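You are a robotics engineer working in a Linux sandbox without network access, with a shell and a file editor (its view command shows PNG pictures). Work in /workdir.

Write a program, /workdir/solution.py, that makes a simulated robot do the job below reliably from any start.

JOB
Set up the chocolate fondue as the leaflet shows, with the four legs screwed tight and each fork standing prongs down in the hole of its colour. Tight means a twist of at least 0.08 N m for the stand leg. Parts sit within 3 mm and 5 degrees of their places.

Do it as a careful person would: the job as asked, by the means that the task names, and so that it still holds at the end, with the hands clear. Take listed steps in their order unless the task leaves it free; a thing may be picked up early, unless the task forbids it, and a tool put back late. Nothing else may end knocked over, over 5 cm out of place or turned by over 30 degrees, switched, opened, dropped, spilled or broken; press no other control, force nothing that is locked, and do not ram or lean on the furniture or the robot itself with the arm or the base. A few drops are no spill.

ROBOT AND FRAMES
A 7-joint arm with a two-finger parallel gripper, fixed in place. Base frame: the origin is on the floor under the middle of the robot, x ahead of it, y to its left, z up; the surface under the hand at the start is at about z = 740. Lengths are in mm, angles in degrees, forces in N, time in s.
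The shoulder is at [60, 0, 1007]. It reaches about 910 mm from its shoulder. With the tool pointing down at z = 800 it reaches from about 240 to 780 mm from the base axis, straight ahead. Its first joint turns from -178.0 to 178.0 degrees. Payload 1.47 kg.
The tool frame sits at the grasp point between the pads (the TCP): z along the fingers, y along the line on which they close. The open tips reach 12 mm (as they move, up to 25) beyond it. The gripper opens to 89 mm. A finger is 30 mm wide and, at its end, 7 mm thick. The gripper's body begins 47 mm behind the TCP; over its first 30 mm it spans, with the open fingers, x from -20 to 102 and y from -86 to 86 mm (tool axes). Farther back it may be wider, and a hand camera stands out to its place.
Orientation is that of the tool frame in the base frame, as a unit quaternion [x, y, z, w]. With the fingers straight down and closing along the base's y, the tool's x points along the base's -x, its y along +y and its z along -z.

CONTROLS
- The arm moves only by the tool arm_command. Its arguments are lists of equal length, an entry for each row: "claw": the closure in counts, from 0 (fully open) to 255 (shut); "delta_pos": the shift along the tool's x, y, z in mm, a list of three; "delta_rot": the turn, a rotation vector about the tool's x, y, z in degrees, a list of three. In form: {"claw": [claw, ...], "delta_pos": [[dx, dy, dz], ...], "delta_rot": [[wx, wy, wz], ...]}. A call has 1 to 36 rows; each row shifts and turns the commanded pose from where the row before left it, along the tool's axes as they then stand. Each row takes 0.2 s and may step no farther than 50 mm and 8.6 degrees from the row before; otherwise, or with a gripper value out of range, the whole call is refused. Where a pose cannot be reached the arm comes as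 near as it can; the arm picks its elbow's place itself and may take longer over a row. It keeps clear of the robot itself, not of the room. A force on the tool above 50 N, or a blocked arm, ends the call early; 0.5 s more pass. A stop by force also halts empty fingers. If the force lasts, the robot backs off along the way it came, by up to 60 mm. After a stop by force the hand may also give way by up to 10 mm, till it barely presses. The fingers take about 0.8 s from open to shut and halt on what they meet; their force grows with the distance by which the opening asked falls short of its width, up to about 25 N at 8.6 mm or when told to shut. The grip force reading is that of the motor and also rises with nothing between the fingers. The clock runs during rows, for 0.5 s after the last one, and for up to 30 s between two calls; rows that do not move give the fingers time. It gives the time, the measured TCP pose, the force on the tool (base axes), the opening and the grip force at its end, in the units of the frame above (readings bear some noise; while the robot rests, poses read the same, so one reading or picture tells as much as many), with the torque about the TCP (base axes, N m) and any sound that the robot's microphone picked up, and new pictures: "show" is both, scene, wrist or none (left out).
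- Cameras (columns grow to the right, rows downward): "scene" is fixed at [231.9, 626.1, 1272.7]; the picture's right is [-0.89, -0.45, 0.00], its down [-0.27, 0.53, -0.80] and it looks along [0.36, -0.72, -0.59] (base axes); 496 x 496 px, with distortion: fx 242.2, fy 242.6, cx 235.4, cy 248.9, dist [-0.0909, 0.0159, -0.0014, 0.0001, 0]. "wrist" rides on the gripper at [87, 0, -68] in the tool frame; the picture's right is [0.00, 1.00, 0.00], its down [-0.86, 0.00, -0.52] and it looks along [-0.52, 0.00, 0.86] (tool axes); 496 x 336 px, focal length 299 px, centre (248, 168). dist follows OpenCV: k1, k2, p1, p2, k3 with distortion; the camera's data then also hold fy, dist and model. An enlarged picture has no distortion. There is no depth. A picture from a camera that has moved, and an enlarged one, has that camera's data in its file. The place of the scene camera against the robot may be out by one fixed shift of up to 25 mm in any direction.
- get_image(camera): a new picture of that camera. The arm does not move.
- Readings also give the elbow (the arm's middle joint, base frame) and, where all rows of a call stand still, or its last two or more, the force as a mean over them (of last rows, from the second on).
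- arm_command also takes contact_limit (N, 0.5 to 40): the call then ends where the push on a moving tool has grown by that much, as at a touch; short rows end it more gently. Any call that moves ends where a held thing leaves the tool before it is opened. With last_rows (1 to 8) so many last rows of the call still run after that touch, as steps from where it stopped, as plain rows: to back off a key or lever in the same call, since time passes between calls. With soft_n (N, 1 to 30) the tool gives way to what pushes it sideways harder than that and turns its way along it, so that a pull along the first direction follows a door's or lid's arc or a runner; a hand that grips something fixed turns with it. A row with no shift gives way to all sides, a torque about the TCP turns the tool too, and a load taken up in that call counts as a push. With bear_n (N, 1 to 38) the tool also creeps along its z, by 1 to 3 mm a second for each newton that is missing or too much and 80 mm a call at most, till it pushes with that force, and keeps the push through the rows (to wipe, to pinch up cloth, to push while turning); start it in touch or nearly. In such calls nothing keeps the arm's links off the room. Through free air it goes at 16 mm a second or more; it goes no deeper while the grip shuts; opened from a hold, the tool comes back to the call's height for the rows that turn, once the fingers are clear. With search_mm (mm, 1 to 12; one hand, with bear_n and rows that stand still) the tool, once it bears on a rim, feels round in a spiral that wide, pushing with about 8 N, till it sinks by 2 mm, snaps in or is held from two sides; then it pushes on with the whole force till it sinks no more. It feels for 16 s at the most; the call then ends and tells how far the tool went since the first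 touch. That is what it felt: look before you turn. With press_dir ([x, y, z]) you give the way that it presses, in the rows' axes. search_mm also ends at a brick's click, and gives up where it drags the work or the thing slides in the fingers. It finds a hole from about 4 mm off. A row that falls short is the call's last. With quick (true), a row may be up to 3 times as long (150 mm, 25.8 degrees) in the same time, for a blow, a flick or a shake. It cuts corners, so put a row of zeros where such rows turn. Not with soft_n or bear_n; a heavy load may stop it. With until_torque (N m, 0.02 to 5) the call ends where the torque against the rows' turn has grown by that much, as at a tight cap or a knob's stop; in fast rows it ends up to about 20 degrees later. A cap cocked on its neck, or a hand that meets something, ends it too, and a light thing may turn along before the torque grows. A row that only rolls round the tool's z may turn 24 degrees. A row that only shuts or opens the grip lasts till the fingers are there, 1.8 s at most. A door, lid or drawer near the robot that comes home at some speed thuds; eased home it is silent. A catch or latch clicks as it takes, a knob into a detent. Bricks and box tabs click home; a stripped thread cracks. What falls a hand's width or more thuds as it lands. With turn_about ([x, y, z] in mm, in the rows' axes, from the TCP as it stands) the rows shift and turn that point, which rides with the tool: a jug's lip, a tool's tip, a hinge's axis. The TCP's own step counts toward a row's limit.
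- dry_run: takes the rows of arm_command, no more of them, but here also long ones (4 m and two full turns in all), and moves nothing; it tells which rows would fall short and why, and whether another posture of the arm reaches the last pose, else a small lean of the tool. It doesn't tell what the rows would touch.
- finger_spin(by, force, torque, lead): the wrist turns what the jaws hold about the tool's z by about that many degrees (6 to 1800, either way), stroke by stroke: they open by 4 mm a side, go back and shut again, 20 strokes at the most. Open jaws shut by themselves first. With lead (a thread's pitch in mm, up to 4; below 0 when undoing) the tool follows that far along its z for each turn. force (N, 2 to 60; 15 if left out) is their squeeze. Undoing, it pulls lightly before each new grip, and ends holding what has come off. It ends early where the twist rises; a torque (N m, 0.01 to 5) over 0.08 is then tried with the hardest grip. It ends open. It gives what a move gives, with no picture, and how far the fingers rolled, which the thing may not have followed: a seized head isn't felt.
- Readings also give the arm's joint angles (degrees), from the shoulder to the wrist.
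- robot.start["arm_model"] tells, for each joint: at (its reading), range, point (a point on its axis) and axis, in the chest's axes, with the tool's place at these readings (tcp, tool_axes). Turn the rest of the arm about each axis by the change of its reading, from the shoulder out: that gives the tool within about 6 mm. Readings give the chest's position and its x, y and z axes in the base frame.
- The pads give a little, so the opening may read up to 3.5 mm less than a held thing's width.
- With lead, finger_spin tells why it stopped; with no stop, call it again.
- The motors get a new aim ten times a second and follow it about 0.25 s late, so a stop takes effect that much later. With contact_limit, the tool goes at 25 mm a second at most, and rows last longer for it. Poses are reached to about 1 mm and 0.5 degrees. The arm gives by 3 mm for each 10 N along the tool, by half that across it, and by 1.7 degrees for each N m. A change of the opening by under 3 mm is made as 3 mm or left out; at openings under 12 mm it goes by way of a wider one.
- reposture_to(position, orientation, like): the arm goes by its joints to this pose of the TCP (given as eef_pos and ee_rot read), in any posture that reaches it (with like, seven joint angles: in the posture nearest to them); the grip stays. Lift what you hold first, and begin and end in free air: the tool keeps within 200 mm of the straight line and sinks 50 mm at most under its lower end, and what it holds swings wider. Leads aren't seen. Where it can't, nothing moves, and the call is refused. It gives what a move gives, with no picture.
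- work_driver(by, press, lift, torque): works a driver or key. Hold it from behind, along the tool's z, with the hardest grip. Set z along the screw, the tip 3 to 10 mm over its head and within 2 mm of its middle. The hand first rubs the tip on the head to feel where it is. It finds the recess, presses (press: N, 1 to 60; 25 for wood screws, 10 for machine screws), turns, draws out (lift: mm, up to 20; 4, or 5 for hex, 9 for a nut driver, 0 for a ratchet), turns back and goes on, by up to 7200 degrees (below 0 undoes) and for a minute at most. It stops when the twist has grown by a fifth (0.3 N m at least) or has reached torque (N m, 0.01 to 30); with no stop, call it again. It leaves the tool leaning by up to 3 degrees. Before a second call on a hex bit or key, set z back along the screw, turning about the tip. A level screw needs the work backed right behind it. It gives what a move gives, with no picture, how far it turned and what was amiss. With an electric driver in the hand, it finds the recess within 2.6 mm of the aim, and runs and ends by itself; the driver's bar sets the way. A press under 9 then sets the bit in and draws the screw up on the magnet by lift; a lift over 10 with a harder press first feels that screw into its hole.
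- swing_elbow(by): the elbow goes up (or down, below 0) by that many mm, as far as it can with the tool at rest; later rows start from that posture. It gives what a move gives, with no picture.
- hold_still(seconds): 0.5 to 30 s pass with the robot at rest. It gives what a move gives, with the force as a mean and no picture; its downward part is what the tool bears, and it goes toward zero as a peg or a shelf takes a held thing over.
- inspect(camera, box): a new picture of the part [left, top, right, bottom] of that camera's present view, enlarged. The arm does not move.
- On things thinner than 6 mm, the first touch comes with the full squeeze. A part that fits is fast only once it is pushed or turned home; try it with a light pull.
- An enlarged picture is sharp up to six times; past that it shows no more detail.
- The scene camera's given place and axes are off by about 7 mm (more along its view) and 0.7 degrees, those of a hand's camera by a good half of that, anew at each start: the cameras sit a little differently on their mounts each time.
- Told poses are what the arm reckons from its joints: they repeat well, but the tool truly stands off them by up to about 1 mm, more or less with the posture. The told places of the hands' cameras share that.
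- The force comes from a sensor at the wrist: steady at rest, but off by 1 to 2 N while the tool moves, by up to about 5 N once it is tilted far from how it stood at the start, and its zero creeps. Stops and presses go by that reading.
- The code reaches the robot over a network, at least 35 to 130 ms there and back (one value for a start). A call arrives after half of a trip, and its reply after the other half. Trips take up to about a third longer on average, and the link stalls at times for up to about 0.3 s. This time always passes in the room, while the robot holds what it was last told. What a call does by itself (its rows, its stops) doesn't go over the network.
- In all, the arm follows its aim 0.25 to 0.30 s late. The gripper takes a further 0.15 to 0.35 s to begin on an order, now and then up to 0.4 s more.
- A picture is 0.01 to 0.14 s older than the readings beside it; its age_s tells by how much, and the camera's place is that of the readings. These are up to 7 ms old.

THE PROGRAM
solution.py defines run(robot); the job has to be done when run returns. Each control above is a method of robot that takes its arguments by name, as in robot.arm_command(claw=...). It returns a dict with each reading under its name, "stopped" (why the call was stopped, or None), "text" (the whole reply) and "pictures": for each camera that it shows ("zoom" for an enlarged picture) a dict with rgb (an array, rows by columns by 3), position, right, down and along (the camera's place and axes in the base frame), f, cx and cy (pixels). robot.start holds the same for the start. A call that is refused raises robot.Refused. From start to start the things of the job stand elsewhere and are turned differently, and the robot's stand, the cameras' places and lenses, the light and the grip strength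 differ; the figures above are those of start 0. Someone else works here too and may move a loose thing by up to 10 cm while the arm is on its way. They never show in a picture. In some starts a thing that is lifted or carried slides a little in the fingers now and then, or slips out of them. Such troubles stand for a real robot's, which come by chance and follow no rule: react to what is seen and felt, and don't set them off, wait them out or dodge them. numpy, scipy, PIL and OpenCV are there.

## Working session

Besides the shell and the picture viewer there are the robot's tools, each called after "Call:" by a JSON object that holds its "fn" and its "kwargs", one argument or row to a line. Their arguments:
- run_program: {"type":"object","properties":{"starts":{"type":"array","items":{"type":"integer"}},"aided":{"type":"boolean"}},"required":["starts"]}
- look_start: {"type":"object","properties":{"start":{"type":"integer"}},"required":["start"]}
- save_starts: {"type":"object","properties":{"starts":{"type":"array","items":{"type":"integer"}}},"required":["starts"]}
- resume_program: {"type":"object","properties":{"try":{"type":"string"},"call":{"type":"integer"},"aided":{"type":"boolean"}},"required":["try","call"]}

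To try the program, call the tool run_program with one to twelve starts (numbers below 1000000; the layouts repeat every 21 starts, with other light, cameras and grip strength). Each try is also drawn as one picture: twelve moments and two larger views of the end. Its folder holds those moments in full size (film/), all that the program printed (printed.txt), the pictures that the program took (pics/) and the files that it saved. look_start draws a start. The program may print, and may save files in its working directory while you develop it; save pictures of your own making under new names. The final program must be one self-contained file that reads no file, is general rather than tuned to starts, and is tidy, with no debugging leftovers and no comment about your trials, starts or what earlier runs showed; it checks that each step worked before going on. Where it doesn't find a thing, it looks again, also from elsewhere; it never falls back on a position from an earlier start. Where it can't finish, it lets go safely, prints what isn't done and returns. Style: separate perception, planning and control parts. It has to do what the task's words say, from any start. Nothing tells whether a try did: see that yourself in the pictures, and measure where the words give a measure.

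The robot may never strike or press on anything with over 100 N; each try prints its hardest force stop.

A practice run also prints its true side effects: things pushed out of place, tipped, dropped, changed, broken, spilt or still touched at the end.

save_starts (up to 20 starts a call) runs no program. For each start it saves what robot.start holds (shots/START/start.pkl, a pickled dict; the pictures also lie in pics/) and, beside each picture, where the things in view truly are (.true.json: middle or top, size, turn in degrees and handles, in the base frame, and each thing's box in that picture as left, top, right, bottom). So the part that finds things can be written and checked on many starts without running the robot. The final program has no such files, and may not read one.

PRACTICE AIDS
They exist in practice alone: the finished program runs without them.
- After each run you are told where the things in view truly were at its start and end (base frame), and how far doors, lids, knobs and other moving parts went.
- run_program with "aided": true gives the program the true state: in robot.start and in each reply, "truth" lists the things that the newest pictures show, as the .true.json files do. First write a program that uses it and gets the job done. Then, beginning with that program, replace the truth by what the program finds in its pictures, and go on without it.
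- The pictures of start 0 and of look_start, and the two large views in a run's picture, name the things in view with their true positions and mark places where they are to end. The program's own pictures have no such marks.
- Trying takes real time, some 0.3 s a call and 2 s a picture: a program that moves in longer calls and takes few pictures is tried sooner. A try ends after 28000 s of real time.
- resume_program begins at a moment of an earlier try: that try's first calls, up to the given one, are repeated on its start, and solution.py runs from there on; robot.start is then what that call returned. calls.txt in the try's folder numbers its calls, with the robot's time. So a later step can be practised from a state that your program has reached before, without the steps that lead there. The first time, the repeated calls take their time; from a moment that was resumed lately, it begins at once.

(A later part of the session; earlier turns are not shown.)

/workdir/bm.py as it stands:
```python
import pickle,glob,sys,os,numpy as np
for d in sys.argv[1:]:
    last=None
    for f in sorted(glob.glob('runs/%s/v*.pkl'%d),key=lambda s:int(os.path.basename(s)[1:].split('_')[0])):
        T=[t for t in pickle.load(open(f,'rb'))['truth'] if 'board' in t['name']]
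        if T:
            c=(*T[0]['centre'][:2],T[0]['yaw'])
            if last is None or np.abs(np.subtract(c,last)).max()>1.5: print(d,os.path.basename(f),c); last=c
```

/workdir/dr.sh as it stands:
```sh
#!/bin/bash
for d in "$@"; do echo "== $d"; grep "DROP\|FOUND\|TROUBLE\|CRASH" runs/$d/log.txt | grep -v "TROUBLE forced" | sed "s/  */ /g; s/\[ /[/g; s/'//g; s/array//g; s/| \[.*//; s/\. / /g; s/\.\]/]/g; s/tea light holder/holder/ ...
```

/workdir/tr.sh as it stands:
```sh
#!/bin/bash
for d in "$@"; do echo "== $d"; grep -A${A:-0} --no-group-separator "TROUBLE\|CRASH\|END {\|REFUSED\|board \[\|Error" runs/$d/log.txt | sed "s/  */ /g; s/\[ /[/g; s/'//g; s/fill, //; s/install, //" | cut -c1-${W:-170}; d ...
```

```bash
cd /workdir && ./tr.sh 025_start123 025_start124 025_start152 025_start153 025_start154; ./dr.sh 025_start100{1,2,3,4} 025_start300{3,4,5}; python3 bm.py 025_start3003 025_start154
```

```text
== 025_start123
 61 124.5 board [633.9 80.2 740.5 0. 0. 0.1] mount [2.5 1.1 -1.8 -0.1 -0.1 -0. ] []
 85 167.0 TROUBLE the arm was stopped: stopped in row 5: the held thing left the tool; the commanded pose is now the measured one | [put_down, put_down, bring, follow] [3
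 735 1680.1 TROUBLE the lid is not in the grip | [take, check_grip] [411. -12.1 789.6] w0.0
1232 2496.6 TROUBLE the middle left fork does not go in | [seat, insert] [696. 223.5 959.3] w11.6
1312 2630.0 TROUBLE the fork is not where it was | [seat, check_seat] [593.6 75.5 1008.3] w88.7
1388 2739.0 TROUBLE there is no room to take it | [put_aside] [674. 226.1 1055.7] w88.7
1397 2778.7 TROUBLE there is no room to take it | [put_aside] [673.7 225.2 1056. ] w88.7
1406 2818.4 TROUBLE there is no room to take it | [put_aside] [674.5 226.1 1055.6] w88.7
1415 2858.1 TROUBLE there is no room to take it | [put_aside] [674.9 225.3 1055.1] w88.7
1424 2897.7 TROUBLE there is no room to take it | [put_aside] [673.5 225.5 1055.9] w88.7
1433 2937.5 TROUBLE there is no room to take it | [put_aside] [673.3 225.5 1055.9] w88.7
1485 3047.7 TROUBLE there is no room to take it | [put_aside] [674.5 225.3 1055.5] w88.7
1494 3087.5 TROUBLE there is no room to take it | [put_aside] [674.7 225.4 1055.8] w88.7
1503 3127.4 TROUBLE there is no room to take it | [put_aside] [673.5 225.7 1055. ] w88.7
1512 3167.0 TROUBLE there is no room to take it | [put_aside] [674.6 224.7 1056.6] w88.7
1521 3206.7 TROUBLE there is no room to take it | [put_aside] [674.2 225. 1056.5] w88.7
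1530 3246.3 TROUBLE there is no room to take it | [put_aside] [674.9 224.8 1056.3] w88.7
1539 3286.1 TROUBLE there is no room to take it | [put_aside] [673.8 225.6 1054.9] w88.7
1548 3326.1 TROUBLE there is no room to take it | [put_aside] [675.1 225.2 1055.5] w88.7
1554 3362.2 END {middle left fork: there is no room to take it} 1 cpu 989
== 025_start124
 66 137.9 board [499.7 402.9 740. 0. 0. 45.3] mount [1.8 4.2 3.1 0.4 -0.2 0.1] []
 636 1392.2 TROUBLE the lid does not sit right | [seat] [469.5 375.7 1007.8] w88.7
1121 2161.6 END {} 0 cpu 189
== 025_start152
 64 134.4 board [415.8 506. 739.6 0. 0. 43.7] mount [-1.4 3.3 3.3 -0.4 -0.1 0.1] []
 426 1103.7 TROUBLE the fingers met something on their way to the tea light holder | [take] [344.4 386.7 776.5] w60.9
 442 1124.8 TROUBLE the tea light holder is not where it was | [approach] [345.5 384.8 841.7] w60.9
1008 1989.1 TROUBLE the arm was stopped: stopped in row 6: the held thing left the tool; the commanded pose is now the measured one | [seat, insert, bring, follow] [159.7
1102 2156.3 TROUBLE the outer right fork does not go in | [seat, insert] [580.2 421.7 956.7] w11.9
1254 2417.6 END {} 0 cpu 210
== 025_start153
 64 134.6 board [463.1 435.7 739.6 0. 0. 45.1] mount [1.1 4.4 8.4 0.4 -0.5 -0.4] []
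 272 671.7 TROUBLE there is no room to take it | [put_aside] [568.8 159.3 1029. ] w88.8
 696 1545.0 TROUBLE the lid does not sit right | [seat] [436.4 406.4 1007.2] w88.8
1083 2155.3 TROUBLE the fork is not where it was | [seat, check_seat] [435.6 406.8 1007. ] w88.8
1400 2726.0 END {} 0 cpu 360
== 025_start154
 65 131.9 board [647.2 90.9 739. 0. 0. 0.5] mount [-1.4 -0.1 5.1 0.6 0. -0.3] []
 123 220.9 TROUBLE the arm was stopped: stopped in row 16: the held thing left the tool; the commanded pose is now the measured one | [seat, insert, bring, follow] [686.9
 742 1614.2 TROUBLE the lid does not sit right | [seat] [603.8 84.3 1007. ] w88.7
1226 2372.2 END {} 0 cpu 235
== 025_start1001

89 holder low 37 tilt0 0 (([-19.2, -20.2, 30 ]), tilt, 0, [762.0, 778.0]) | F(([0.1, 0.1, -0.2]), tilt0, B) |  the holder does not sit right
195 holder low 40 tilt0 3 (([24.9, -6.9, 24 ]), tilt, 0, [756.0, 772.0]) | F(([-0.4, 0.2, -5.4]), tilt3, , A) |  there is no room to take it |  there is no room to take it |  the holder does not sit right |  there is no room to ta
438 tea light low 33 tilt0 0 (([-20 , -22.3, 9 ]), tilt, 0, [740.0, 758.0]) | F(([0 , -0.1, 0 ]), tilt0, )
499 tea light low 33 tilt0 0 (([-19.3, -21.3, 9 ]), tilt, 0, [740.0, 758.0]) | F(([-0 , 0.2, 0 ]), tilt0, )
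556 tea light low 33 tilt0 0 (([-18.8, -20.8, 9 ]), tilt, 0, [740.0, 758.0]) | F(([-0.2, 0 , 0 ]), tilt0, )
659 dish low 12 tilt0 0 (([-7.7, -24.1, 16 ]), tilt, 0, [740.0, 772.0]) | F(([0.6, 0.7, 0 ]), tilt0, )
718 dish low 50 tilt0 0 (([0.3, -0.7, 32 ]), tilt, 0, [756.0, 788.0]) | F(([-0.6, 0.1, 0 ]), tilt0, B)
815 dish low 12 tilt0 0 (([0.5, 2.3, 16 ]), tilt, 0, [740.0, 772.0]) | F(([0.5, 0.1, 0 ]), tilt0, )
875 dish low 33 tilt0 0 (([-8.7, -7.2, 38 ]), tilt, 0, [762.0, 794.0]) | F(([0.4, -0.1, 0 ]), tilt0, B)
978 dish low 12 tilt0 0 (([55 , -1.9, 16 ]), tilt, 0, [740.0, 772.0])
1026 dish low 12 tilt0 0 (([52 , 0.1, 16 ]), tilt, 0, [740.0, 772.0])
1103 dish low 12 tilt0 0 (([29.5, -41.6, 16 ]), tilt, 0, [740.0, 772.0]) | F(([-264.8, 104.4, 0 ]), tilt0, )
1179 dish low 35 tilt0 0 (([0.1, 0.1, 32 ]), tilt, 0, [756.0, 788.0]) | F(([-0.4, 0.8, 0 ]), tilt0, B)
1283 ring low 79 tilt0 0 (([11.3, -35.4, 41 ]), tilt, 12, [756.0, 806.0]) | F(([-0.3, -0.2, 0.4]), tilt11, B, A)
1340 ring low 32 tilt0 11 (([38.7, -3.7, 20 ]), tilt, 16, [734.0, 786.0]) | F(([-0.1, -0.1, -0.6]), tilt16, B, A)

== 025_start1002

84 holder low 40 tilt0 0 (([-32.4, 11.8, 30 ]), tilt, 0, [762.0, 778.0]) | F(([-1.3, 0.3, -0.2]), tilt0, B) |  the holder does not sit right |  there is no room to take it |  there is no room to take it |  there is no room to take
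260 tea light low 33 tilt0 0 (([-11.5, 5.9, 9 ]), tilt, 0, [740.0, 758.0]) | F(([-0.5, 0.1, 0 ]), tilt0, )
319 tea light low 45 tilt0 0 (([-15.4, 3.9, 41 ]), tilt, 0, [772.0, 790.0]) | F(([-0.9, -0.2, -1.9]), tilt4, B, A)
379 tea light low 33 tilt0 3 (([9 , -13.3, 19 ]), tilt, 90, [737.0, 781.0]) | F(([-2.5, 1.1, -6 ]), tilt23, , A) |  there is no room to take it |  the tea light was moved |  there is no room to take it |  there is no room to take 
615 dish low 80 tilt0 0 (([1.2, -1 , 32 ]), tilt, 0, [756.0, 788.0]) | F(([-1.1, 0.2, 0 ]), tilt0, B)
678 dish low 95 tilt0 0 (([0.3, -1.6, 32 ]), tilt, 0, [756.0, 788.0]) | F(([-1 , 0.2, 0 ]), tilt0, B)
786 dish low 41 tilt0 0 (([-10.2, 23.4, 38 ]), tilt, 0, [762.0, 794.0]) | F(([-1.6, 0.1, 0 ]), tilt0, B)
847 dish low 54 tilt0 0 (([1.1, 0.2, 32 ]), tilt, 0, [756.0, 788.0]) | F(([-1.5, 0.5, 0 ]), tilt0, B)
947 dish low 33 tilt0 0 (([-21.4, 13.5, 16 ]), tilt, 0, [740.0, 772.0]) | F(([-0.6, -0.4, 0 ]), tilt0, )
1008 dish low 45 tilt0 0 (([0.5, -1.3, 32 ]), tilt, 0, [756.0, 788.0]) | F(([-0.7, 0.1, 0 ]), tilt0, B)
1111 dish low 35 tilt0 0 (([0.6, -0.3, 32 ]), tilt, 0, [756.0, 788.0]) | F(([-1 , 0.2, 0 ]), tilt0, B)
1175 dish low 35 tilt0 0 (([1.4, 0.9, 32 ]), tilt, 0, [756.0, 788.0]) | F(([-1.1, 0.3, 0 ]), tilt0, B)
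1296 ring low 83 tilt0 0 (([-18.4, -13.2, 27 ]), tilt, 17, [740.0, 794.0]) | F(([-1.7, 0.7, -1.3]), tilt16, B, A)
1622 ring low 40 tilt0 14 (([26.5, -31.8, 23 ]), tilt, 11, [743.0, 783.0]) | F(([-0.8, 0.7, -1 ]), tilt10, B, A)

== 025_start1003

90 holder low 42 tilt0 0 (([-43.5, -30.5, 19 ]), tilt, 34, [737.0, 780.0]) | F(([-0.8, -0.3, -0.6]), tilt32, , A)
178 holder low 11 tilt0 32 (([25.7, -4.1, 8 ]), tilt, 0, [740.0, 756.0]) | F(([0.3, -0.4, -0.2]), tilt0, )
238 holder low 42 tilt0 0 (([-22.1, -10 , 34 ]), tilt, 11, [762.0, 786.0]) | F(([0.3, -0.2, -0.5]), tilt10, B, A) |  the holder does not sit right
476 tea light low 43 tilt0 0 (([-36.4, -10.3, 31 ]), tilt, 0, [762.0, 780.0]) | F(([-0.2, -0 , 0 ]), tilt0, B)
539 tea light low 45 tilt0 0 (([-29.5, -13 , 38 ]), tilt, 25, [761.0, 794.0]) | F(([0.1, 0.1, -0.7]), tilt25, B, A)
601 tea light low 44 tilt0 10 (([-18.3, 8.2, 9 ]), tilt, 0, [740.0, 758.0]) | F(([-0.2, 0.1, 0 ]), tilt0, )
708 dish low 66 tilt0 0 (([0.4, -1.2, 32 ]), tilt, 0, [756.0, 788.0]) | F(([-0.5, 0.1, 0 ]), tilt0, B)
768 dish low 96 tilt0 0 (([-96.7, -238.6, 16 ]), tilt, 0, [740.0, 772.0]) | F(([96.4, 239.1, 16 ]), tilt0, B)
860 dish low 34 tilt0 0 (([-37.8, -10 , 16 ]), tilt, 0, [740.0, 772.0]) | F(([-0.1, 0.3, 0 ]), tilt0, )
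922 dish low 86 tilt0 0 (([-229., 18., 16]), tilt, 0, [740.0, 772.0]) | F(([-0.8, -0.1, 0 ]), tilt0, )
1026 dish low 36 tilt0 0 (([0.2, -0 , 32 ]), tilt, 0, [756.0, 788.0]) | F(([-0.1, -0.3, 0 ]), tilt0, B)
1084 dish low 48 tilt0 0 (([231.1, -123.9, 32 ]), tilt, 0, [756.0, 788.0]) | F(([-231.1, 124.2, 0 ]), tilt0, B)
1178 dish low 12 tilt0 0 (([59.2, -11 , 16 ]), tilt, 0, [740.0, 772.0])
1228 dish low 36 tilt0 0 (([-1.2, 0.8, 32 ]), tilt, 0, [756.0, 788.0]) | F(([0.1, 0.1, 0 ]), tilt0, B)
1338 ring low 83 tilt0 0 (([12.5, -43.9, 43 ]), tilt, 13, [755.0, 810.0]) | F(([-0.6, 0.3, -0.1]), tilt12, B, A)
1395 ring low 15 tilt0 0 (([-2.2, 1.2, 7 ]), tilt, 0, [740.0, 754.0]) | F(([0 , 0.3, -0.2]), tilt0, )

== 025_start1004

90 holder low 35 tilt0 0 (([1.2, -0.3, 24 ]), tilt, 0, [756.0, 772.0]) | F(([-0.1, 0.8, -4.3]), tilt3, B, A)
152 holder low 40 tilt0 2 (([22.4, 15.3, 30 ]), tilt, 0, [762.0, 778.0]) | F(([-0.6, 0.4, -0.3]), tilt0, B, A)
212 holder low 33 tilt0 0 (([25.7, -13.3, 30 ]), tilt, 0, [762.0, 778.0]) | F(([-0.7, -0 , -0.2]), tilt0, B) |  the holder does not sit right
394 tea light low 45 tilt0 0 (([-0.3, 0.1, 38 ]), tilt, 20, [760.0, 795.0]) | F(([-0.8, 0.8, -0.9]), tilt21, B, A)
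453 tea light low 15 tilt0 0 (([-5.1, -36.5, 9 ]), tilt, 0, [740.0, 758.0]) | F(([-0.8, 0.4, 0 ]), tilt0, )
518 tea light low 41 tilt0 0 (([-34 , 8.6, 9 ]), tilt, 0, [740.0, 758.0]) | F(([-0.7, 0.3, 0 ]), tilt0, )
619 dish low 33 tilt0 0 (([-20.1, -5.4, 16 ]), tilt, 0, [740.0, 772.0]) | F(([-0.1, -0 , 0 ]), tilt0, )
681 dish low 95 tilt0 0 (([0.8, -1.2, 32 ]), tilt, 0, [756.0, 788.0]) | F(([-0.9, 0.2, 0 ]), tilt0, B)
777 dish low 35 tilt0 0 (([-0.2, -0.5, 32 ]), tilt, 0, [756.0, 788.0]) | F(([-0.5, 0.6, 0 ]), tilt0, B)
840 dish low 95 tilt0 0 (([-271.3, 595.7, 16 ]), tilt, 0, [740.0, 772.0]) | F(([268.6, -597.2, 16 ]), tilt0, B)
940 dish low 33 tilt0 0 (([-16.6, 16.8, 16 ]), tilt, 0, [740.0, 772.0]) | F(([-0.8, 0.5, 0 ]), tilt0, )
999 dish low 47 tilt0 0 (([0.6, -1.7, 32 ]), tilt, 0, [756.0, 788.0]) | F(([-0.7, 1.9, 0 ]), tilt0, B)
1094 dish low 12 tilt0 0 (([15.6, 6.4, 16 ]), tilt, 0, [740.0, 772.0]) | F(([-0.6, 0.5, 0 ]), tilt0, )
1154 dish low 33 tilt0 0 (([132.8, -45.3, 32 ]), tilt, 0, [756.0, 788.0]) | F(([-144.2, 61.3, -16 ]), tilt0, ) |  the fingers met something on their way to the ring |  the ring was moved
1331 lid low 181 tilt0 0 (([12.4, 7.4, 61 ]), tilt, 0, [780.0, 822.0]) | F(([-0.9, 1.3, -6 ]), tilt9, B, A)

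== 025_start3003

84 lid low 180 tilt0 0 (([1.1, -0.5, 43 ]), tilt, 0, [762.0, 803.0]) | F(([-0.6, 0.1, -1 ]), tilt0, B)
144 lid low 171 tilt0 0 (([0.1, 2.6, 48 ]), tilt, 8, [758.0, 818.0]) | F(([-0.7, 0.9, 0.2]), tilt8, B, A)
213 ring low 53 tilt0 0 (([-29.3, -19 , 7 ]), tilt, 0, [740.0, 754.0]) | F(([-1.1, 1.4, -0.2]), tilt0, )
293 ring low 85 tilt0 0 (([-6.1, -8.5, 48 ]), tilt, 25, [754.0, 823.0]) | F(([-0.6, 0.8, -0.3]), tilt25, B, A)
356 pot low 68 tilt0 0 (([-32.3, 8.2, 31 ]), tilt, 24, [708.0, 834.0]) | F(([-0.8, 0.6, -0.3]), tilt24, , A)
519 pot low 14 tilt0 20 (([-19.5, -45 , 33 ]), tilt, 12, [724.0, 822.0])
604 leg low 46 tilt0 0 | F(([614.9, -146.3, 771.5]), tilt92, B)
748 leg low 15 tilt0 0 |  the back left leg does not go in | F(([412.5, -374.1, 749.4]), tilt91, ) |  the arm was stopped: stopped in row 19: the held thing left the tool; the commanded pose is now the measured one |  the arm was 

== 025_start3004

88 lid low 68 tilt0 0 (([-4 , -26.7, 20 ]), tilt, 0, [740.0, 781.0]) | F(([-0.3, -0.8, 0 ]), tilt0, )
147 lid low 181 tilt0 0 (([-5.5, 12.1, 46 ]), tilt, 5, [760.0, 813.0]) | F(([-0.1, -1.9, -0.3]), tilt5, B, A)
208 ring low 83 tilt0 0 (([-28.8, -22.5, 24 ]), tilt, 22, [733.0, 795.0]) | F(([-0.3, -1.5, -1.3]), tilt21, B, A)
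268 ring low 29 tilt0 21 (([26.2, 30.1, 20 ]), tilt, 16, [734.0, 785.0]) | F(([-0.9, -0.9, -0.9]), tilt16, , A)
335 pot low 12 tilt0 0 (([-22 , 11.7, 33 ]), tilt, 2, [740.0, 807.0])
383 pot low 12 tilt0 0 (([14.8, 29.4, 31 ]), tilt, 0, [740.0, 802.0]) |  the back left leg does not go in
494 leg low 70 tilt0 0 | F(([616.3, 373.2, 769.4]), tilt93, B)
622 leg low 12 tilt0 24 | F(([-59.8, 508.7, 748.1]), tilt92, ) |  the arm cant change its posture |  the arm cant change its posture |  the arm cant change its posture |  the arm cant change its posture |  the arm cant change its 

== 025_start3005

91 lid low 181 tilt0 0 (([0.2, -0.5, 43 ]), tilt, 0, [762.0, 803.0]) | F(([0.5, 0.1, -1 ]), tilt0, B)
153 lid low 75 tilt0 0 (([-0.2, -0.4, 43 ]), tilt, 0, [762.0, 803.0]) | F(([0.3, 1 , -1 ]), tilt0, B)
223 ring low 33 tilt0 0 (([-23.5, -29.1, 7 ]), tilt, 0, [740.0, 754.0]) | F(([0.2, 0.8, -0.2]), tilt0, )
300 ring low 105 tilt0 0 (([-53.2, -5.7, 27 ]), tilt, 23, [731.0, 802.0]) | F(([-0.3, 0.9, -0.9]), tilt22, B, A)
361 pot low 42 tilt0 0 (([2.7, -28.4, 31 ]), tilt, 0, [740.0, 802.0]) | F(([0.1, 0.8, 0 ]), tilt0, )
429 pot low 44 tilt0 0 (([-6.7, 6 , 31 ]), tilt, 1, [738.0, 804.0]) | F(([-0.2, 0.4, 0 ]), tilt0, )
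532 leg low 49 tilt0 0 | FNOTHING
907 leg low 12 tilt0 0 | F(([539.8, -199.3, 749.2]), tilt92, )
1008 leg low 12 tilt0 38 | F(([425.7, -263.6, 749 ]), tilt92, ) |  the leg is not where it was |  the back left leg does not go in |  the back left leg does not go in |  the arm was stopped: stopped in row 14: the held thing left 

025_start3003 v001_loc.pkl (635.0, -20.0, -90.0)
025_start3003 v251_trouble.pkl (631.0, -18.0, -89.0)
025_start3003 v252_held.pkl (459.0, -313.0, -132.0)
025_start3003 v253_loc.pkl (449.0, -311.0, -132.0)
025_start3003 v476_trouble.pkl (445.0, -316.0, -133.0)
025_start154 v001_loc.pkl (648.0, 91.0, -90.0)
025_start154 v065_board.pkl (644.0, 90.0, -89.0)
```

```bash
cd /workdir && cat src/35_plan.py src/38_seats.py
```

```text
# ======================================================================================
# Planning: clearance and routes
# ======================================================================================

DOWN = turn(X, 180)     # the tool pointing down, its camera toward +x
CLEARANCE = 12.0        # kept by a travelling hand and its load
ROW_LENGTH, ROW_ANGLE = 30.0, 7.0       # how far it travels and turns in one row
LIFT_OFF = 18.0         # how far it goes straight up at least
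LOOSE_TOP = 80.0        # the height of the tallest loose part
ALOFT = 1100.0          # a height at which the arm may change its posture freely
NO_LOAD = np.zeros((0, 2, 3))
ROBOT_BASE = revolve([(80, 0), (80, 350), (0, 350)], shift(*SHOULDER[:2], TABLE), 25)


def hand_boxes(opening):
    """The fingers as they are, and the rest of the hand with some room round it."""
    return np.concatenate([finger_boxes(opening), BODY_BOXES + [[-3], [3]]])


def load_boxes(kind, hold):
    """A held part as a few boxes in the tool frame."""
    points = apply(inverse(hold), kind.surface)
    pieces = np.array_split(points[np.argsort(points[:, np.argmax(np.ptp(points, axis=0))])], 5)
    return np.array([[piece.min(0) - 1, piece.max(0) + 1] for piece in pieces])


def gap(points, tool, boxes, most=20.0):
    """How near boxes that ride with the tool come to these points; most if they are farther off."""
    def beyond(local, low, high):
        return np.maximum(low[:, None] - local, local - high[:, None])

    back, least = inverse(tool), most
    local = back[:3, :3] @ points.T + back[:3, 3:]
    local = local.compress(beyond(local, boxes[:, 0].min(0), boxes[:, 1].max(0)).max(0) < most, 1)
    for low, high in boxes if local.size else ():
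        outside = beyond(local, low, high)
        outside = outside.compress(outside.max(0) < least, 1)
        if outside.size:
            least = min(least, (np.linalg.norm(np.maximum(outside, 0), axis=0) + np.minimum(outside.max(0), 0)).min())
    return least


def lowest(tool, boxes):
    """The height of the boxes' lowest corner above the table."""
    return apply(tool, corners(boxes).reshape(-1, 3))[:, 2].min() - TABLE


def arm_is_clear(points, joints):
    """Whether the forearm and the wrist keep away from the table and from these points."""
    tool, origins, _ = chain(joints)
    spine = [origins[3], origins[4], apply(tool, -HAND[2] * Z), apply(tool, -190 * Z)]
    balls = np.vstack([np.linspace(a, b, count) for a, b, count in zip(spine, spine[1:], (6, 3, 3))]
                      + [apply(tool, [-260 * Z])])
    near = points[points[:, 2] > balls[:, 2].min() - 70]
    return balls[:, 2].min() > TABLE + 70 and not np.any(np.linalg.norm(near[:, None] - balls, axis=-1) < 68)


def backed(tool, length):
    return tool @ shift(z=-length)


class Sweep:
    """A way from one pose to another on an arc round the robot, on which the tool turns one way or the other."""

    def __init__(self, start, goal, way):
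        quaternion = Rotation.from_matrix((goal @ inverse(start))[:3, :3]).as_quat()
        twist = wrap(2 * np.degrees(np.arctan2(quaternion[2], quaternion[3])))
        self.start, self.swing = start, rotation_vector(turn(Z, -twist) @ goal @ inverse(start))
        self.a, self.b = start[:3, 3] - SHOULDER, goal[:3, 3] - SHOULDER
        self.arc = wrap(heading(self.b) - heading(self.a))
        self.yaw = sorted((twist - 360, twist, twist + 360), key=lambda angle: abs(angle - self.arc))[way]
        self.angle = np.hypot(self.yaw, np.linalg.norm(self.swing))

    def positions(self, shares):
        a, b = self.a, self.b
        radius = np.interp(shares, [0, 1], [np.hypot(*a[:2]), np.hypot(*b[:2])])
        return SHOULDER + radius[:, None] * direction(heading(a) + shares * self.arc) + np.outer(a[2] + shares * (b[2] - a[2]), Z)

    def rotations(self, shares):
        return (turn(Z, shares * self.yaw) @ turn(unit(self.swing), shares * np.linalg.norm(self.swing)) @ self.start)[:, :3, :3]

    def rows(self):
        length = np.linalg.norm(self.b - self.a) * (1 + abs(self.arc) / 800)
        shares = np.linspace(0, 1, int(max(length / ROW_LENGTH, self.angle / ROW_ANGLE)) + 2)[1:]
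        return list(pose(self.rotations(shares), self.positions(shares)))


def find_route(start, joints, goal, points, hand, load=NO_LOAD):
    """The lowest clear way (up, across, down) and the posture at its end; None if there is none.

    A load is carried low. An empty hand passes over whatever may stand loose on the table.
    """
    boxes, solid = np.concatenate([hand, load]), np.vstack([points, ROBOT_BASE])
    floor = CLEARANCE if len(load) else LOOSE_TOP + CLEARANCE

    def is_free(tool):
        return lowest(tool, boxes) > floor and gap(solid, tool, boxes, CLEARANCE) >= CLEARANCE

    def way_up(tool, height):
        """Straight up, or slanting toward the robot where that is blocked or out of reach."""
        rise = max(height - tool[2, 3], 0)
        off = shift(z=min(rise, LIFT_OFF)) @ tool
        for slope in (0, 0.3, 0.7, 1.2):
            high = shift(*max(rise - LIFT_OFF, 0) * (Z - slope * direction(bearing_of(tool[:3, 3])))) @ off
            way = steps(off, high, 20, 7)
            if (is_free(high) and np.any(postures(high)[:, 3] > STRAIGHT_ELBOW + 14)
                    and all(gap(points, t, boxes if slope else hand, 2) > 0.5 for t in way)):
                return ([off] + way if rise else []) + [high]
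        return None

    for height in min(start[2, 3], goal[2, 3]) + np.array([0, 20, 40, 70, 100, 140, 190, 250, 320]):
        up, down = way_up(start, height), way_up(goal, height)
        for across in (Sweep(up[-1], down[-1], way).rows() for way in (0, 1) if up and down):
            if all(map(is_free, across)):
                route = up + across + down[::-1] + [goal]
                path = track(joints, route)
                if path and all(arm_is_clear(points[::7], q) for q in path[::-3]):
                    return route, path[-1]
    return None


class Terrain:
    """Maps of the table: how high a travelling thing has to stay, and how much open table there is round each spot."""

    CELL, CORNER, SHAPE = 5.0, np.array([-400.0, -1000.0]), (300, 400)

    def __init__(self, scene, points):
        points = np.vstack([points, ROBOT_BASE])
        top = np.full(self.SHAPE, TABLE, np.float32)
        np.maximum.at(top, self.cells(points), points[:, 2])
        self.height = cv2.dilate(top, cv2.getStructuringElement(cv2.MORPH_ELLIPSE, (7, 7))) + CLEARANCE
        spots = np.column_stack(grid(*map(np.arange, self.SHAPE), [0])) * self.CELL + np.r_[self.CORNER, TABLE]
        in_reach = np.abs(np.linalg.norm((spots - SHOULDER)[:, :2], axis=1) - 520) < 260
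        is_open = (scene.is_open(spots, 0) & in_reach).reshape(self.SHAPE) & (top == TABLE)
        self.room = self.CELL * cv2.distanceTransform(is_open.astype(np.uint8), cv2.DIST_L2, 3)

    def cells(self, points):
        index = np.clip(((points[..., :2] - self.CORNER) / self.CELL + 0.5).astype(int), 0, np.subtract(self.SHAPE, 1))
        return index[..., 0], index[..., 1]


def low_routes(terrain, start, goal, hand, load):
    """Ways from start to goal that hug the table; first those on which a fall of the load would do least harm.

    hand and load are points in the tool frame.
    """
    def durations(positions, turned):
        return np.maximum(np.linalg.norm(np.diff(positions, axis=0), axis=1) / ROW_LENGTH, np.diff(turned) * sweep.angle / ROW_ANGLE)

    shares, found = np.linspace(0, 1, 48), []
    for way in (0, 1):
        sweep, options = Sweep(start, goal, way), []
        for first, last in ((0, 1), (0, 0.6), (0.4, 1)):
            turned = np.clip((shares - first) / (last - first), 0, 1)
            body = np.vstack([load, hand]) @ np.swapaxes(sweep.rotations(turned), 1, 2)
            for power, *bulge in zip(*grid((2, 5), span(240, 60), span(240, 60), [0])):
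                path = sweep.positions(shares) * [1, 1, 0] + np.outer(1 - np.abs(2 * shares - 1) ** power, bulge)
                radii = np.linalg.norm((path - SHOULDER)[:, :2], axis=1)
                if radii.min() < min(270, *radii[[0, -1]]) or radii.max() > max(720, *radii[[0, -1]]):
                    continue
                cells = terrain.cells(body + path[:, None])
                needed = np.maximum((terrain.height[cells] - body[..., 2]).max(1), np.where(shares == 1, goal[2, 3], 0))
                needed[0] = max(needed[0], start[2, 3] + LIFT_OFF)
                times = np.r_[0, np.cumsum(durations(path, turned))]
                path[:, 2] = np.max(needed - ROW_LENGTH * np.maximum(np.abs(times[:, None] - times) - 0.5, 0), axis=1)
                fall = path[:, 2] + body[:, :len(load), 2].mean(1) - TABLE
                crowding = np.clip(1 - terrain.room[cells][:, :len(load)] / (15 + 0.3 * fall[:, None]), 0, 1).mean(1)
                harm = 1 + fall / 50 + 4 * np.minimum(2 * crowding, 1)
                risk = harm[1:] @ durations(path, turned) + (harm[[0, -1]] @ (path[[0, -1], 2] - [start[2, 3], goal[2, 3]])) / 20
                options.append((risk, sweep, path, turned, np.r_[0, np.cumsum(durations(path, turned))]))
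        found += sorted(options, key=lambda option: option[0])[:60]
    for _, sweep, path, turned, times in sorted(found, key=lambda option: option[0]):
        ticks = np.linspace(0, times[-1], int(times[-1]) + 2)
        yield list(pose(sweep.rotations(np.interp(ticks, times, turned)), np.column_stack([np.interp(ticks, times, p) for p in path.T])))


def find_escape(start, joints, points, boxes):
    """A way in small steps to the free air over the table, and the posture there; None if there is none."""
    solid = np.vstack([points, ROBOT_BASE])

    def remaining(tool):
        return max(ALOFT - tool[2, 3], 0) + max(abs(np.hypot(*(tool[:3, 3] - SHOULDER)[:2]) - 470) - 70, 0)

    def room_at(tool):
        return min(lowest(tool, boxes), gap(solid, tool, boxes, 2 * CLEARANCE))

    def moves(tool):
        inward = -direction(bearing_of(tool[:3, 3]))
        for way in (Z, inward, Z + inward, Z - inward, -tool[:3, 2], np.cross(Z, inward), np.cross(inward, Z)):
            yield shift(*20 * unit(way)) @ tool
        if angle_between(tool[:3, 2], -Z) > 7:
            yield tool @ turn(unit(np.cross(Z, -tool[2, :3])), 7)

    queue, seen, order = [(0, 0, [start], joints, room_at(start))], set(), itertools.count(1)
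    while queue and len(seen) < 4000:
        _, _, way, joints, room = heapq.heappop(queue)
        if remaining(way[-1]) == 0:
            return way, joints
        for tool in moves(way[-1]):
            key = (*np.round(tool[:3, 3] / 10), *np.round(tool[:3, 2] * 10))
            more = room_at(tool)
            path = key not in seen and more >= min(room - 0.2, CLEARANCE) and track(joints, [tool])
            if path and arm_is_clear(points[::7], path[0]):
                seen.add(key)
                rank = remaining(tool) + 0.5 * strain(path[0]) + 2 * len(way) - more
                heapq.heappush(queue, (rank, next(order), way + [tool], path[0], more))
    return None


def looking_at(point, range_, bearing, slant, roll=0.0):
    """The tool's pose for a camera that looks at point, toward the bearing and this far off plumb."""
    camera = turn(Z, bearing) @ turn(Y, -slant) @ turn(Z, roll) @ frame(-Z, -Y)
    return pose(position=point) @ camera @ shift(z=-range_) @ inverse(CAMERA_IN_TOOL)


def bearing_of(point):
    return heading(point - SHOULDER)


def overhead(point, range_, points, yaw=None, least_slant=0):
    """An easy pose, well clear of the points, from which the camera looks down at a point.

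    The picture's top is toward yaw, or else away from the robot.
    """
    bearing = bearing_of(point)
    options = []
    for slant, farther in itertools.product((0, 8, -8, 16, -16, 24, -24, 32, -32, 42), (0, 50, 100)):
        tool = looking_at(point, range_ + farther, bearing, slant, 0 if yaw is None else wrap(yaw - bearing))
        joints = easiest_posture(tool)
        if joints is not None and abs(slant) >= least_slant and gap(points, tool, hand_boxes(FULL_OPENING), 25) >= 25:
            options.append((strain(joints) + 2 * abs(slant) + max(0, 25 - joints[5]) + farther, slant, tool))
    if not options:
        raise Trouble("a view is out of reach")
    return min(options, key=lambda option: option[:2])[2]


def all_round(point, range_, points):
    """Up to four easy poses from which the camera looks at a point from different sides, the first from above."""
    def sight(tool):
        return tool[:3, :3] @ CAMERA_IN_TOOL[:3, 2]

    chosen = [overhead(point, range_, points)]
    for slant, offset in itertools.product((22, 36, 50), (90, -90, 0, 180, 45, -45)):
        tool = looking_at(point, range_, bearing_of(point) + offset, slant, -offset)
        if len(chosen) < 4 and all(angle_between(sight(tool), sight(other)) > 18 for other in chosen):
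            joints = easiest_posture(tool)
            if joints is not None and strain(joints) < 110 and gap(points, tool, hand_boxes(FULL_OPENING), 25) >= 25:
                chosen.append(tool)
    return chosen


# ======================================================================================
# Planning: where the parts go
# ======================================================================================


@dataclass
class Seat:
    """The place of one part, in the board's frame."""

    name: str
    kind: Kind
    at: np.ndarray
    depth: float            # how far above the seat the part may first touch something
    drop: float = 0.0       # how far above the seat it is let go
    spins: tuple = tuple(ANY_SPIN)
    on: Kind = None         # a part on which it is to be centred
    hole: int = None
    play: float = 2.5       # how much higher than that it may bear
    probes: tuple = ((0, 0), (0, 0))    # tries: shifted across the pads, and turned

    @property
    def rise(self):
        """How far above the place of letting go the part is brought."""
        return self.depth - self.drop + 14

    def place(self, scene):
        at = scene.board @ self.at
        bases = [part for part in scene.parts if part.kind is self.on and part.placed]
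        return shift(*(bases[0].at - at)[:2, 3]) @ at if bases else at

    def targets(self, scene):
        return spun(shift(z=self.drop) @ self.place(scene), self.spins)


def side(y):
    return "left" if y > 0 else "right"


def corner(x, y):
    return ("back " if x > 0 else "front ") + side(y)


RING_HEIGHT = BOARD_TOP + LEG_SHOULDER
POT_HEIGHT = RING_HEIGHT - 1
SEATS = (
    [Seat(f"{corner(x, y)} leg", LEG, shift(x, y, BOARD_TOP), STUD_TOP - BOARD_TOP, THREAD_LENGTH, play=1.8) for x, y in STUDS]
    + [Seat("tea light holder", HOLDER, shift(z=SEAT_FLOOR), 6.0),
       Seat("tea light", TEA_LIGHT, shift(z=22.7), 9.0, on=HOLDER),
       Seat("ring", RING, shift(z=RING_HEIGHT), 9.5, spins=(0, 90, 180, 270),
            probes=tuple((0, yaw) for yaw in (0, 1.5, -1.5, 3, -3))),
       Seat("pot", POT, shift(z=POT_HEIGHT), 15.0, spins=(180,)),
       Seat("lid", LID, shift(z=POT_HEIGHT + 54.5), 22.0, on=POT)]
    + [Seat(f"{corner(x, y)} dish", DISH, shift(x, y, SEAT_FLOOR), 6.0) for x, y in DISH_SEATS]
    + [Seat(f"{('inner', 'middle', 'outer')[i % 3]} {side(HOLES[i][1])} fork", FORK, shift(*HOLES[i], FORK_FOOT), 60.0, hole=i,
            play=5.0, probes=((0, 0), (-4, 0), (4, 0)))
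       for i in (0, 3, 4, 5, 1, 2)])
TABLE_RISE = 15.0


def sits(kind, at, place):
    """Whether a part at this pose is in its place. A fork may lean in its hole."""
    lean, height = angle_between(at[:3, 2], Z), abs(at[2, 3] - place[2, 3])
    if kind is FORK:
        return distance(at @ shift(z=BLOCK_TOP - FORK_FOOT), place) < 6 and height < 12 and lean < 8
    turned = kind is POT and abs(wrap(heading(at[:3, 0]) - heading(place[:3, 0]))) > 3.5
    return distance(at, place) < 2.6 and height < 3 and lean < 3 and not turned


def at_rest(kind, at):
    """The pose in which a part comes to rest when it is let go on the table at this one."""
    if upright(at):
        return shift(*at[:2, 3]) @ turn(Z, heading(at[:3, 0])) @ STANDING
    return shift(*at[:2, 3]) @ turn(Z, heading(at[:3, 2])) @ kind.rests[kind is FORK].pose


def standing_places(scene, part):
    return [at for place in resting_places(scene, part, STANDING)[:3] for at in spun(place, ANY_SPIN[::2])]


def lying_places(scene, part):
    rest = part.kind.rests[part.kind is FORK].pose
    return [at for place in resting_places(scene, part, rest, (180, 130, 230))[:6] for at in spun(place, (0, 15, -15))]


def easy_places(scene, part):
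    """Poses on the table from which the part is easy to take."""
    stands, lies = part.kind is not FORK, part.kind.is_rod
    return (standing_places(scene, part) if stands else []) + (lying_places(scene, part) if lies else [])


def plan_aside(scene, part):
    """A transfer that puts the part down within easy reach; None if there is none."""
    planner, grasps, places = Planner(scene, part), grasps_for(part), easy_places(scene, part)
    return (planner.transfer(grasps, places, TABLE_RISE, limit=240)
            or planner.transfer(grasps + odd_grasps(part), places, TABLE_RISE))


def plan_move(scene, part, seat):
    """The next transfer that brings the part nearer to its seat, if there is one, and whether it ends there.

    A leg that lies is first stood up, to be taken along its axis. A part that lies askew, or can be
    taken only awkwardly or not so that it goes into its seat, is first put down within easy reach.
    """
    if part.askew:
        return plan_aside(scene, part), False
    planner, grasps = Planner(scene, part), grasps_for(part)
    ends = part.kind is not LEG or upright(part.at)
    if ends:
        onward = ([grasp for grasp in grasps if part.kind is not LEG or grasp.cost == 0], seat.targets(scene), seat.rise)
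    else:
        onward = (grasps, standing_places(scene, part), TABLE_RISE)
    plan = planner.transfer(*onward, limit=130 + 100 * part.moves)
    aside = None if plan else plan_aside(scene, part)
    return (aside, False) if aside else (plan or planner.transfer(*onward), ends)


def nearest_blocker(scene, part):
    """The loose part that is most likely to be in the way of this one; None if all are well clear of it."""
    others = [other for other in scene.parts if not (other is part or other.placed or other.kind is FORK)]
    gaps = [cKDTree(other.points).query(part.points[::5])[0].min() - 0.5 * other.kind.box[1, 2] + 40 * other.moves
            for other in others]
    return others[np.argmin(gaps)] if others and min(gaps) < 90 else None
```

```bash
cd /workdir && cat src/37_grasp.py
```

```text
# ======================================================================================
# Planning: grasps and transfers
# ======================================================================================

APPROACH = 70.0         # how far from a part the hand stops to look at it
ANY_SPIN = np.arange(0, 360, 15.0)
LEANS = (0, 8, -8, 16, -16, 25, -25, 35, -35)


@dataclass(eq=False)
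class Grasp:
    hold: np.ndarray        # the tool's pose in the part's frame
    width: float            # of the part between the pads
    opening: float          # with which the fingers come
    cost: float
    skew: np.ndarray = field(default_factory=pose)      # how the closing fingers turn the part

    def entry(self, at):
        return at @ self.skew @ self.hold


def grasps_from_above(width, room, tip_height, bite, radius=0.0, leans=LEANS, cost=0.0):
    """Grasps on an upright part, across its middle or, with a radius, on its wall.

    The pads cover `bite` of it, and their lowest corner stays at tip_height.
    """
    for yaw, lean, flip in itertools.product(ANY_SPIN, leans, (0, 180) if radius else (0,)):
        sine, cosine = abs(np.sin(np.radians(lean))), np.cos(np.radians(lean))
        centre = turn(Z, yaw) @ shift(0, radius, tip_height + bite) @ turn(Z, flip) @ turn(Y, lean) @ DOWN
        beyond = (bite - 15 * sine) / cosine
        if beyond > 3:
            yield Grasp(backed(centre, tip_depth(width) - beyond), width, width + room, cost + 1.5 * abs(lean))


def grasps_on_rod(part, width, ways, best_height, cost=0.0, room=12.0):
    """Grasps on a rod that lies, where it is this wide.

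    Each way gives the height on the rod, how the tool leans along it, how it is rolled about it
    and how skew it comes to it.
    """
    axis = np.outer(span(40, 0.5), Z)
    wider = part.kind.surface[np.abs(part.kind.surface[:, 1]) > width / 2 + 0.5]

    def on_pads(tips, points):
        local = apply(inverse(tips), points)
        return points[(np.abs(local[:, 0]) < 15) & (local[:, 2] < 0)]

    for (height, lean, roll, skew), flip in itertools.product(ways, (0, 180)):
        below = min(apply(part.at, height * Z)[2] - part.floor - 1.6, 11)
        opening = width + room + 0.6 * abs(skew)
        turned = pose(about(2, roll) @ about(1, 90 + lean) @ about(2, flip))
        corner = 15 * abs(turned[0, 0]) + (opening / 2 + 7) * abs(turned[0, 1])
        tips = turned @ shift(z=(below - corner) / turned[0, 2])
        cover = tips[0, 3] / np.cos(np.radians(roll)) + 15 * abs(np.sin(np.radians(lean)))
        if cover > 2.5:
            tips = shift(z=height - on_pads(tips, axis)[:, 2].mean()) @ tips
            if not len(on_pads(tips, wider)):
                more = abs(roll) + 3 * abs(skew) + 10 * max(6 - cover, 0) + 0.5 * abs(height - best_height)
                yield Grasp(backed(tips, tip_depth(width)), width, opening, cost + more,
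                            shift(z=height) @ turn(X, skew) @ shift(z=-height))


def odd_grasps(part):
    """Many more grasps on a leg or a fork that lies where the usual ones can't be made: skew, or with little room."""
    if not part.kind.is_rod or upright(part.at):
        return []
    width, heights = (16, (20, 66)) if part.kind is LEG else (12, (106, 164))
    ways = np.random.default_rng(0).uniform([heights[0], -60, -18, -45], [heights[1], 60, 18, 45], (12000, 4))
    return [*grasps_on_rod(part, width, ways, np.mean(heights)),
            *grasps_on_rod(part, width, ways[:3000] * [1, 1, 2.2, 0], np.mean(heights), cost=30, room=6.0)]


def grasps_for(part):
    kind, ways = part.kind, itertools.product
    leans = LEANS + (45, -45, 55, -55) * (not upright(part.at))
    if kind is FORK and upright(part.at):
        return [*grasps_from_above(12, 12, 140, 26)]
    if kind is FORK:
        return [*grasps_on_rod(part, 12, ways([125], span(48, 6), span(30, 7.5), [0]), 125)]
    if kind is LEG and not upright(part.at):
        return [*grasps_on_rod(part, 16, ways([55, 63, 34], span(50, 10), span(12, 6), [0]), 55),
                *grasps_on_rod(part, 16, ways([50, 62, 38], span(50, 10), span(8, 8), (-35, -20, 20, 35)), 50),
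                *grasps_on_rod(part, 22.4, ways([5], span(56, 8), span(8, 8), [0]), 5, cost=90)]
    if kind is LEG:
        return [*grasps_from_above(16, 14, 47, 22, leans=(0, 15, -15, 30, -30, 45, -45))]
    if kind is HOLDER:
        return [*grasps_from_above(47, 14, 8, 7.6)]
    if kind is TEA_LIGHT:
        return [*grasps_from_above(38.4, 14, 11.5, 6.5)]
    if kind is RING:
        return [*grasps_from_above(27, 14, 3, 10.5, 54.5)]
    if kind is POT:
        return [*grasps_from_above(8, 16, 34, 28, 49.5, leans)]
    if kind is LID:
        return [*grasps_from_above(26, 16, 25, 16, leans=leans)]
    return [*grasps_from_above(55.4, 14, 15, 17, leans=leans), *grasps_from_above(8, 14, 15, 17, 23.7, leans, 15)]


def spun(at, spins=ANY_SPIN):
    """The poses that a part has when it is turned about its own axis."""
    return list(at @ turn(Z, np.asarray(spins, float)))


def free_spots(scene, part, count=3):
    """Roomy places on the table within easy reach, for putting a part down."""
    points = scene.obstacles(without=part)[::5, :2]
    radius, bearing = grid(np.arange(340, 640, 20.0), bearing_of(scene.board[:3, 3]) + span(66, 3))
    spots = radius[:, None] * direction(bearing) + SHOULDER * [1, 1, 0]
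    room = cKDTree(points).query(spots[:, :2])[0]
    cost = 0.25 * np.abs(radius - 480) + 0.05 * np.linalg.norm(spots[:, :2] - part.middle[:2], axis=1) - np.minimum(room, 100)
    chosen = []
    for spot in spots[np.argsort(cost)]:
        on_mat = apply(inverse(scene.board), spot)[1] > MAT_END + 60
        if on_mat and scene.is_open(spot, 45) and all(np.linalg.norm(spot - other) > 70 for other in chosen):
            chosen.append(spot)
            if len(chosen) == count:
                break
    return chosen


def resting_places(scene, part, rest, headings=(0,)):
    """Poses in which the part rests on the table in this way, turned by these angles from the robot's bearing."""
    points = cKDTree(scene.obstacles(without=part))
    centred = shift(*-apply(rest, part.kind.middle)[:2]) @ rest
    places = [shift(*spot) @ turn(Z, bearing_of(spot) + angle) @ centred
              for spot in free_spots(scene, part, 5) for angle in headings]
    rooms = [points.query(apply(at, part.kind.surface[::7]), distance_upper_bound=40)[0].min() for at in places]
    ends = [apply(at, np.outer(part.kind.box[:, 2], Z)) for at in places]
    return [at for at, room, both in zip(places, rooms, ends) if room > 15 and scene.is_open(both, 25).all()]


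@dataclass
class Transfer:
    grasp: Grasp
    posture: np.ndarray     # of the arm as it comes to the part
    target: np.ndarray      # the part's pose at the end
    cost: float


class Planner:
    """Chooses how to take one part and how to put it down."""

    def __init__(self, scene, part):
        self.scene, self.part, self.points = scene, part, scene.obstacles(without=part)
        self.tree, self.stances, self.failed = cKDTree(self.points), {}, scene.failed_grasps

    def stance(self, tool, opening, rise):
        """The cost and posture of a tool that comes down by rise and leaves along its axis."""
        key = (*np.round(tool[:3].ravel(), 2), opening, rise)
        if key not in self.stances:
            self.stances[key] = self.rate(tool, opening, rise)
        return self.stances[key]

    def rate(self, tool, opening, rise):
        boxes = hand_boxes(opening)
        found = postures(tool) if lowest(tool, boxes) > 0.8 else []
        if not len(found):
            return np.inf, None
        near = self.points[self.tree.query_ball_point(backed(tool, 90)[:3, 3], 220)]
        ways = ([backed(tool, length) for length in np.linspace(0, APPROACH, 4)]
                + [shift(z=height) @ tool for height in np.arange(rise, 0, -25)])
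        room = 10.0
        for way in ways:
            room = gap(near, way, boxes, room)
            if room < 1.2 or lowest(way, boxes) < 0.8:
                return np.inf, None
        for joints in found[np.argsort(strain(found))][:60:6]:
            if arm_is_clear(self.points[::7], joints):
                wrist = chain(joints)[1][4] - SHOULDER
                stretch = max(np.linalg.norm(wrist + way[:3, 3] - tool[:3, 3]) for way in ways) - FULL_STRETCH
                return (strain(joints) + 0.6 * (10 - room) ** 2 + 2 * max(25 - lowest(tool, BODY_BOXES), 0)
                        + 2 * max(stretch + 20, 0)), joints
        return np.inf, None

    def picks(self, grasps):
        """(cost, grasp, posture) for the grasps that can be made, the best first."""
        own, found, best = self.part.points, [], np.inf
        for grasp in sorted(grasps, key=lambda g: g.cost):
            if grasp.cost > best + 60:
                break
            tool = grasp.entry(self.part.at)
            cost, joints = self.stance(tool, grasp.opening, 0)
            if joints is not None and gap(own, tool, hand_boxes(grasp.opening), 3) > 2:
                cost += sum(40 for other in self.failed if is_near(tool, other, 15, 20))
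                found.append((cost + grasp.cost, grasp, joints))
                best = min(best, found[-1][0])
        return sorted(found, key=lambda pick: pick[0])

    def placings(self, grasp, start, targets, rise):
        """(cost, target) for the targets at which a part that is held so can be put down."""
        for target in targets:
            tips = lowest(target @ grasp.hold, finger_boxes(grasp.width))
            target = shift(z=np.clip(1 - tips, 0, 8 * (not upright(target)))) @ target
            tool = target @ grasp.hold
            arc = turn(Z, bearing_of(tool[:3, 3]) - bearing_of(start[:3, 3]))
            cost = self.stance(tool, grasp.width + RELEASE, rise)[0]
            if cost < np.inf:
                cost += 0.15 * np.linalg.norm(rotation_vector(inverse(arc @ start) @ tool))
                yield cost + 60 * (self.part.kind is LEG and not upright(target)), target

    def strain_below(self, joints, tool, rise):
        """The worst strain as the arm goes down by rise to this pose and then away; infinite if it can't."""
        path = track(joints, steps(shift(z=rise + 0.1) @ tool, tool, 20, 7) + steps(tool, backed(tool, APPROACH), 20, 7))
        return strain(np.array(path)).max() if path and all(arm_is_clear(self.points[::7], q) for q in path) else np.inf

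    def carry(self, grasp, start, joints, target, rise):
        """The route that brings the held part to `rise` above the target, and the worst strain from there on.

        None if there is no route, or if the arm can't go on down and away from its end.
        """
        tool = target @ grasp.hold
        route = find_route(start, joints, shift(z=rise) @ tool, self.points, hand_boxes(grasp.width),
                           load_boxes(self.part.kind, grasp.hold))
        worst = self.strain_below(route[1], tool, rise) if route else np.inf
        return (route[0], worst) if worst < np.inf else None

    def carry_low(self, grasp, start, joints, target, rise, limit):
        """A route to the same end that hugs the table; None if there is none within this limit of strain."""
        kind, hand, goal = self.part.kind, hand_boxes(grasp.width), shift(z=rise) @ target @ grasp.hold
        hull = np.vstack([box_points(np.eye(4), *box, 22) for box in hand])
        load = apply(inverse(grasp.hold), kind.surface[::len(kind.surface) // 150])
        for across in low_routes(Terrain(self.scene, self.points), start, goal, hull, load):
            up, down = steps(start, across[0], 20, 7), steps(across[-1], goal, 20, 7)
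            route = up + across + across[-1:] + down + [goal]
            path = track(joints, route)
            if (path and all(gap(self.points, tool, hand, 2) > 0.5 for tool in up + down)
                    and all(gap(self.points, tool, hand, 7) >= 7 for tool in across)
                    and all(arm_is_clear(self.points[::7], q) for q in path[::-2])
                    and self.strain_below(path[-1], target @ grasp.hold, rise) < limit):
                return route
        return None

    def transfer(self, grasps, targets, rise, limit=np.inf):
        """The best way to move the part to one of the targets; None if there is none within the limit of cost."""
        options, bound, best = [], limit, None
        for cost, grasp, joints in self.picks(grasps):
            if cost > bound or len(options) > 600:
                break
            for more, target in self.placings(grasp, grasp.entry(self.part.at), targets, rise):
                options.append(Transfer(grasp, joints, target, cost + more))
                bound = min(bound, cost + more + 40)
        for plan in sorted(options, key=lambda option: option.cost)[:40]:
            if plan.cost >= (best.cost if best else limit):
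                break
            start = plan.grasp.entry(self.part.at)
            reached = track(plan.posture, steps(start, backed(start, APPROACH), 20, 7))
            carried = reached and self.carry(plan.grasp, start, plan.posture, plan.target, rise)
            if carried:
                plan = replace(plan, posture=reached[-1], cost=plan.cost + 0.5 * max(carried[1] - 60, 0))
                best = plan if best is None or plan.cost < best.cost else best
        return best


def low_views(scene, part):
    """Poses of the tool from which the camera sees under a part's rim, from different sides, the easiest first."""
    planner, options = Planner(scene, part), []
    for offset, slant, roll in itertools.product(span(120, 20), (62, 55), (180, 0)):
        tool = looking_at(part.middle, 270, bearing_of(part.middle) + offset, slant, roll)
        cost = planner.stance(tool, FULL_OPENING, 0)[0]
        sight = np.linspace(part.middle, apply(tool, CAMERA_IN_TOOL[:3, 3]), 12)[3:]
        if cost < np.inf and lowest(tool, hand_boxes(FULL_OPENING)) > 40:
            options.append((cost + 62 - slant + max(35 - planner.tree.query(sight)[0].min(), 0), offset, tool))
    chosen = []
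    for _, offset, tool in sorted(options, key=lambda option: option[0]):
        if all(abs(offset - other) > 30 for other, _ in chosen):
            chosen.append((offset, tool))
    return [tool for _, tool in chosen]
```

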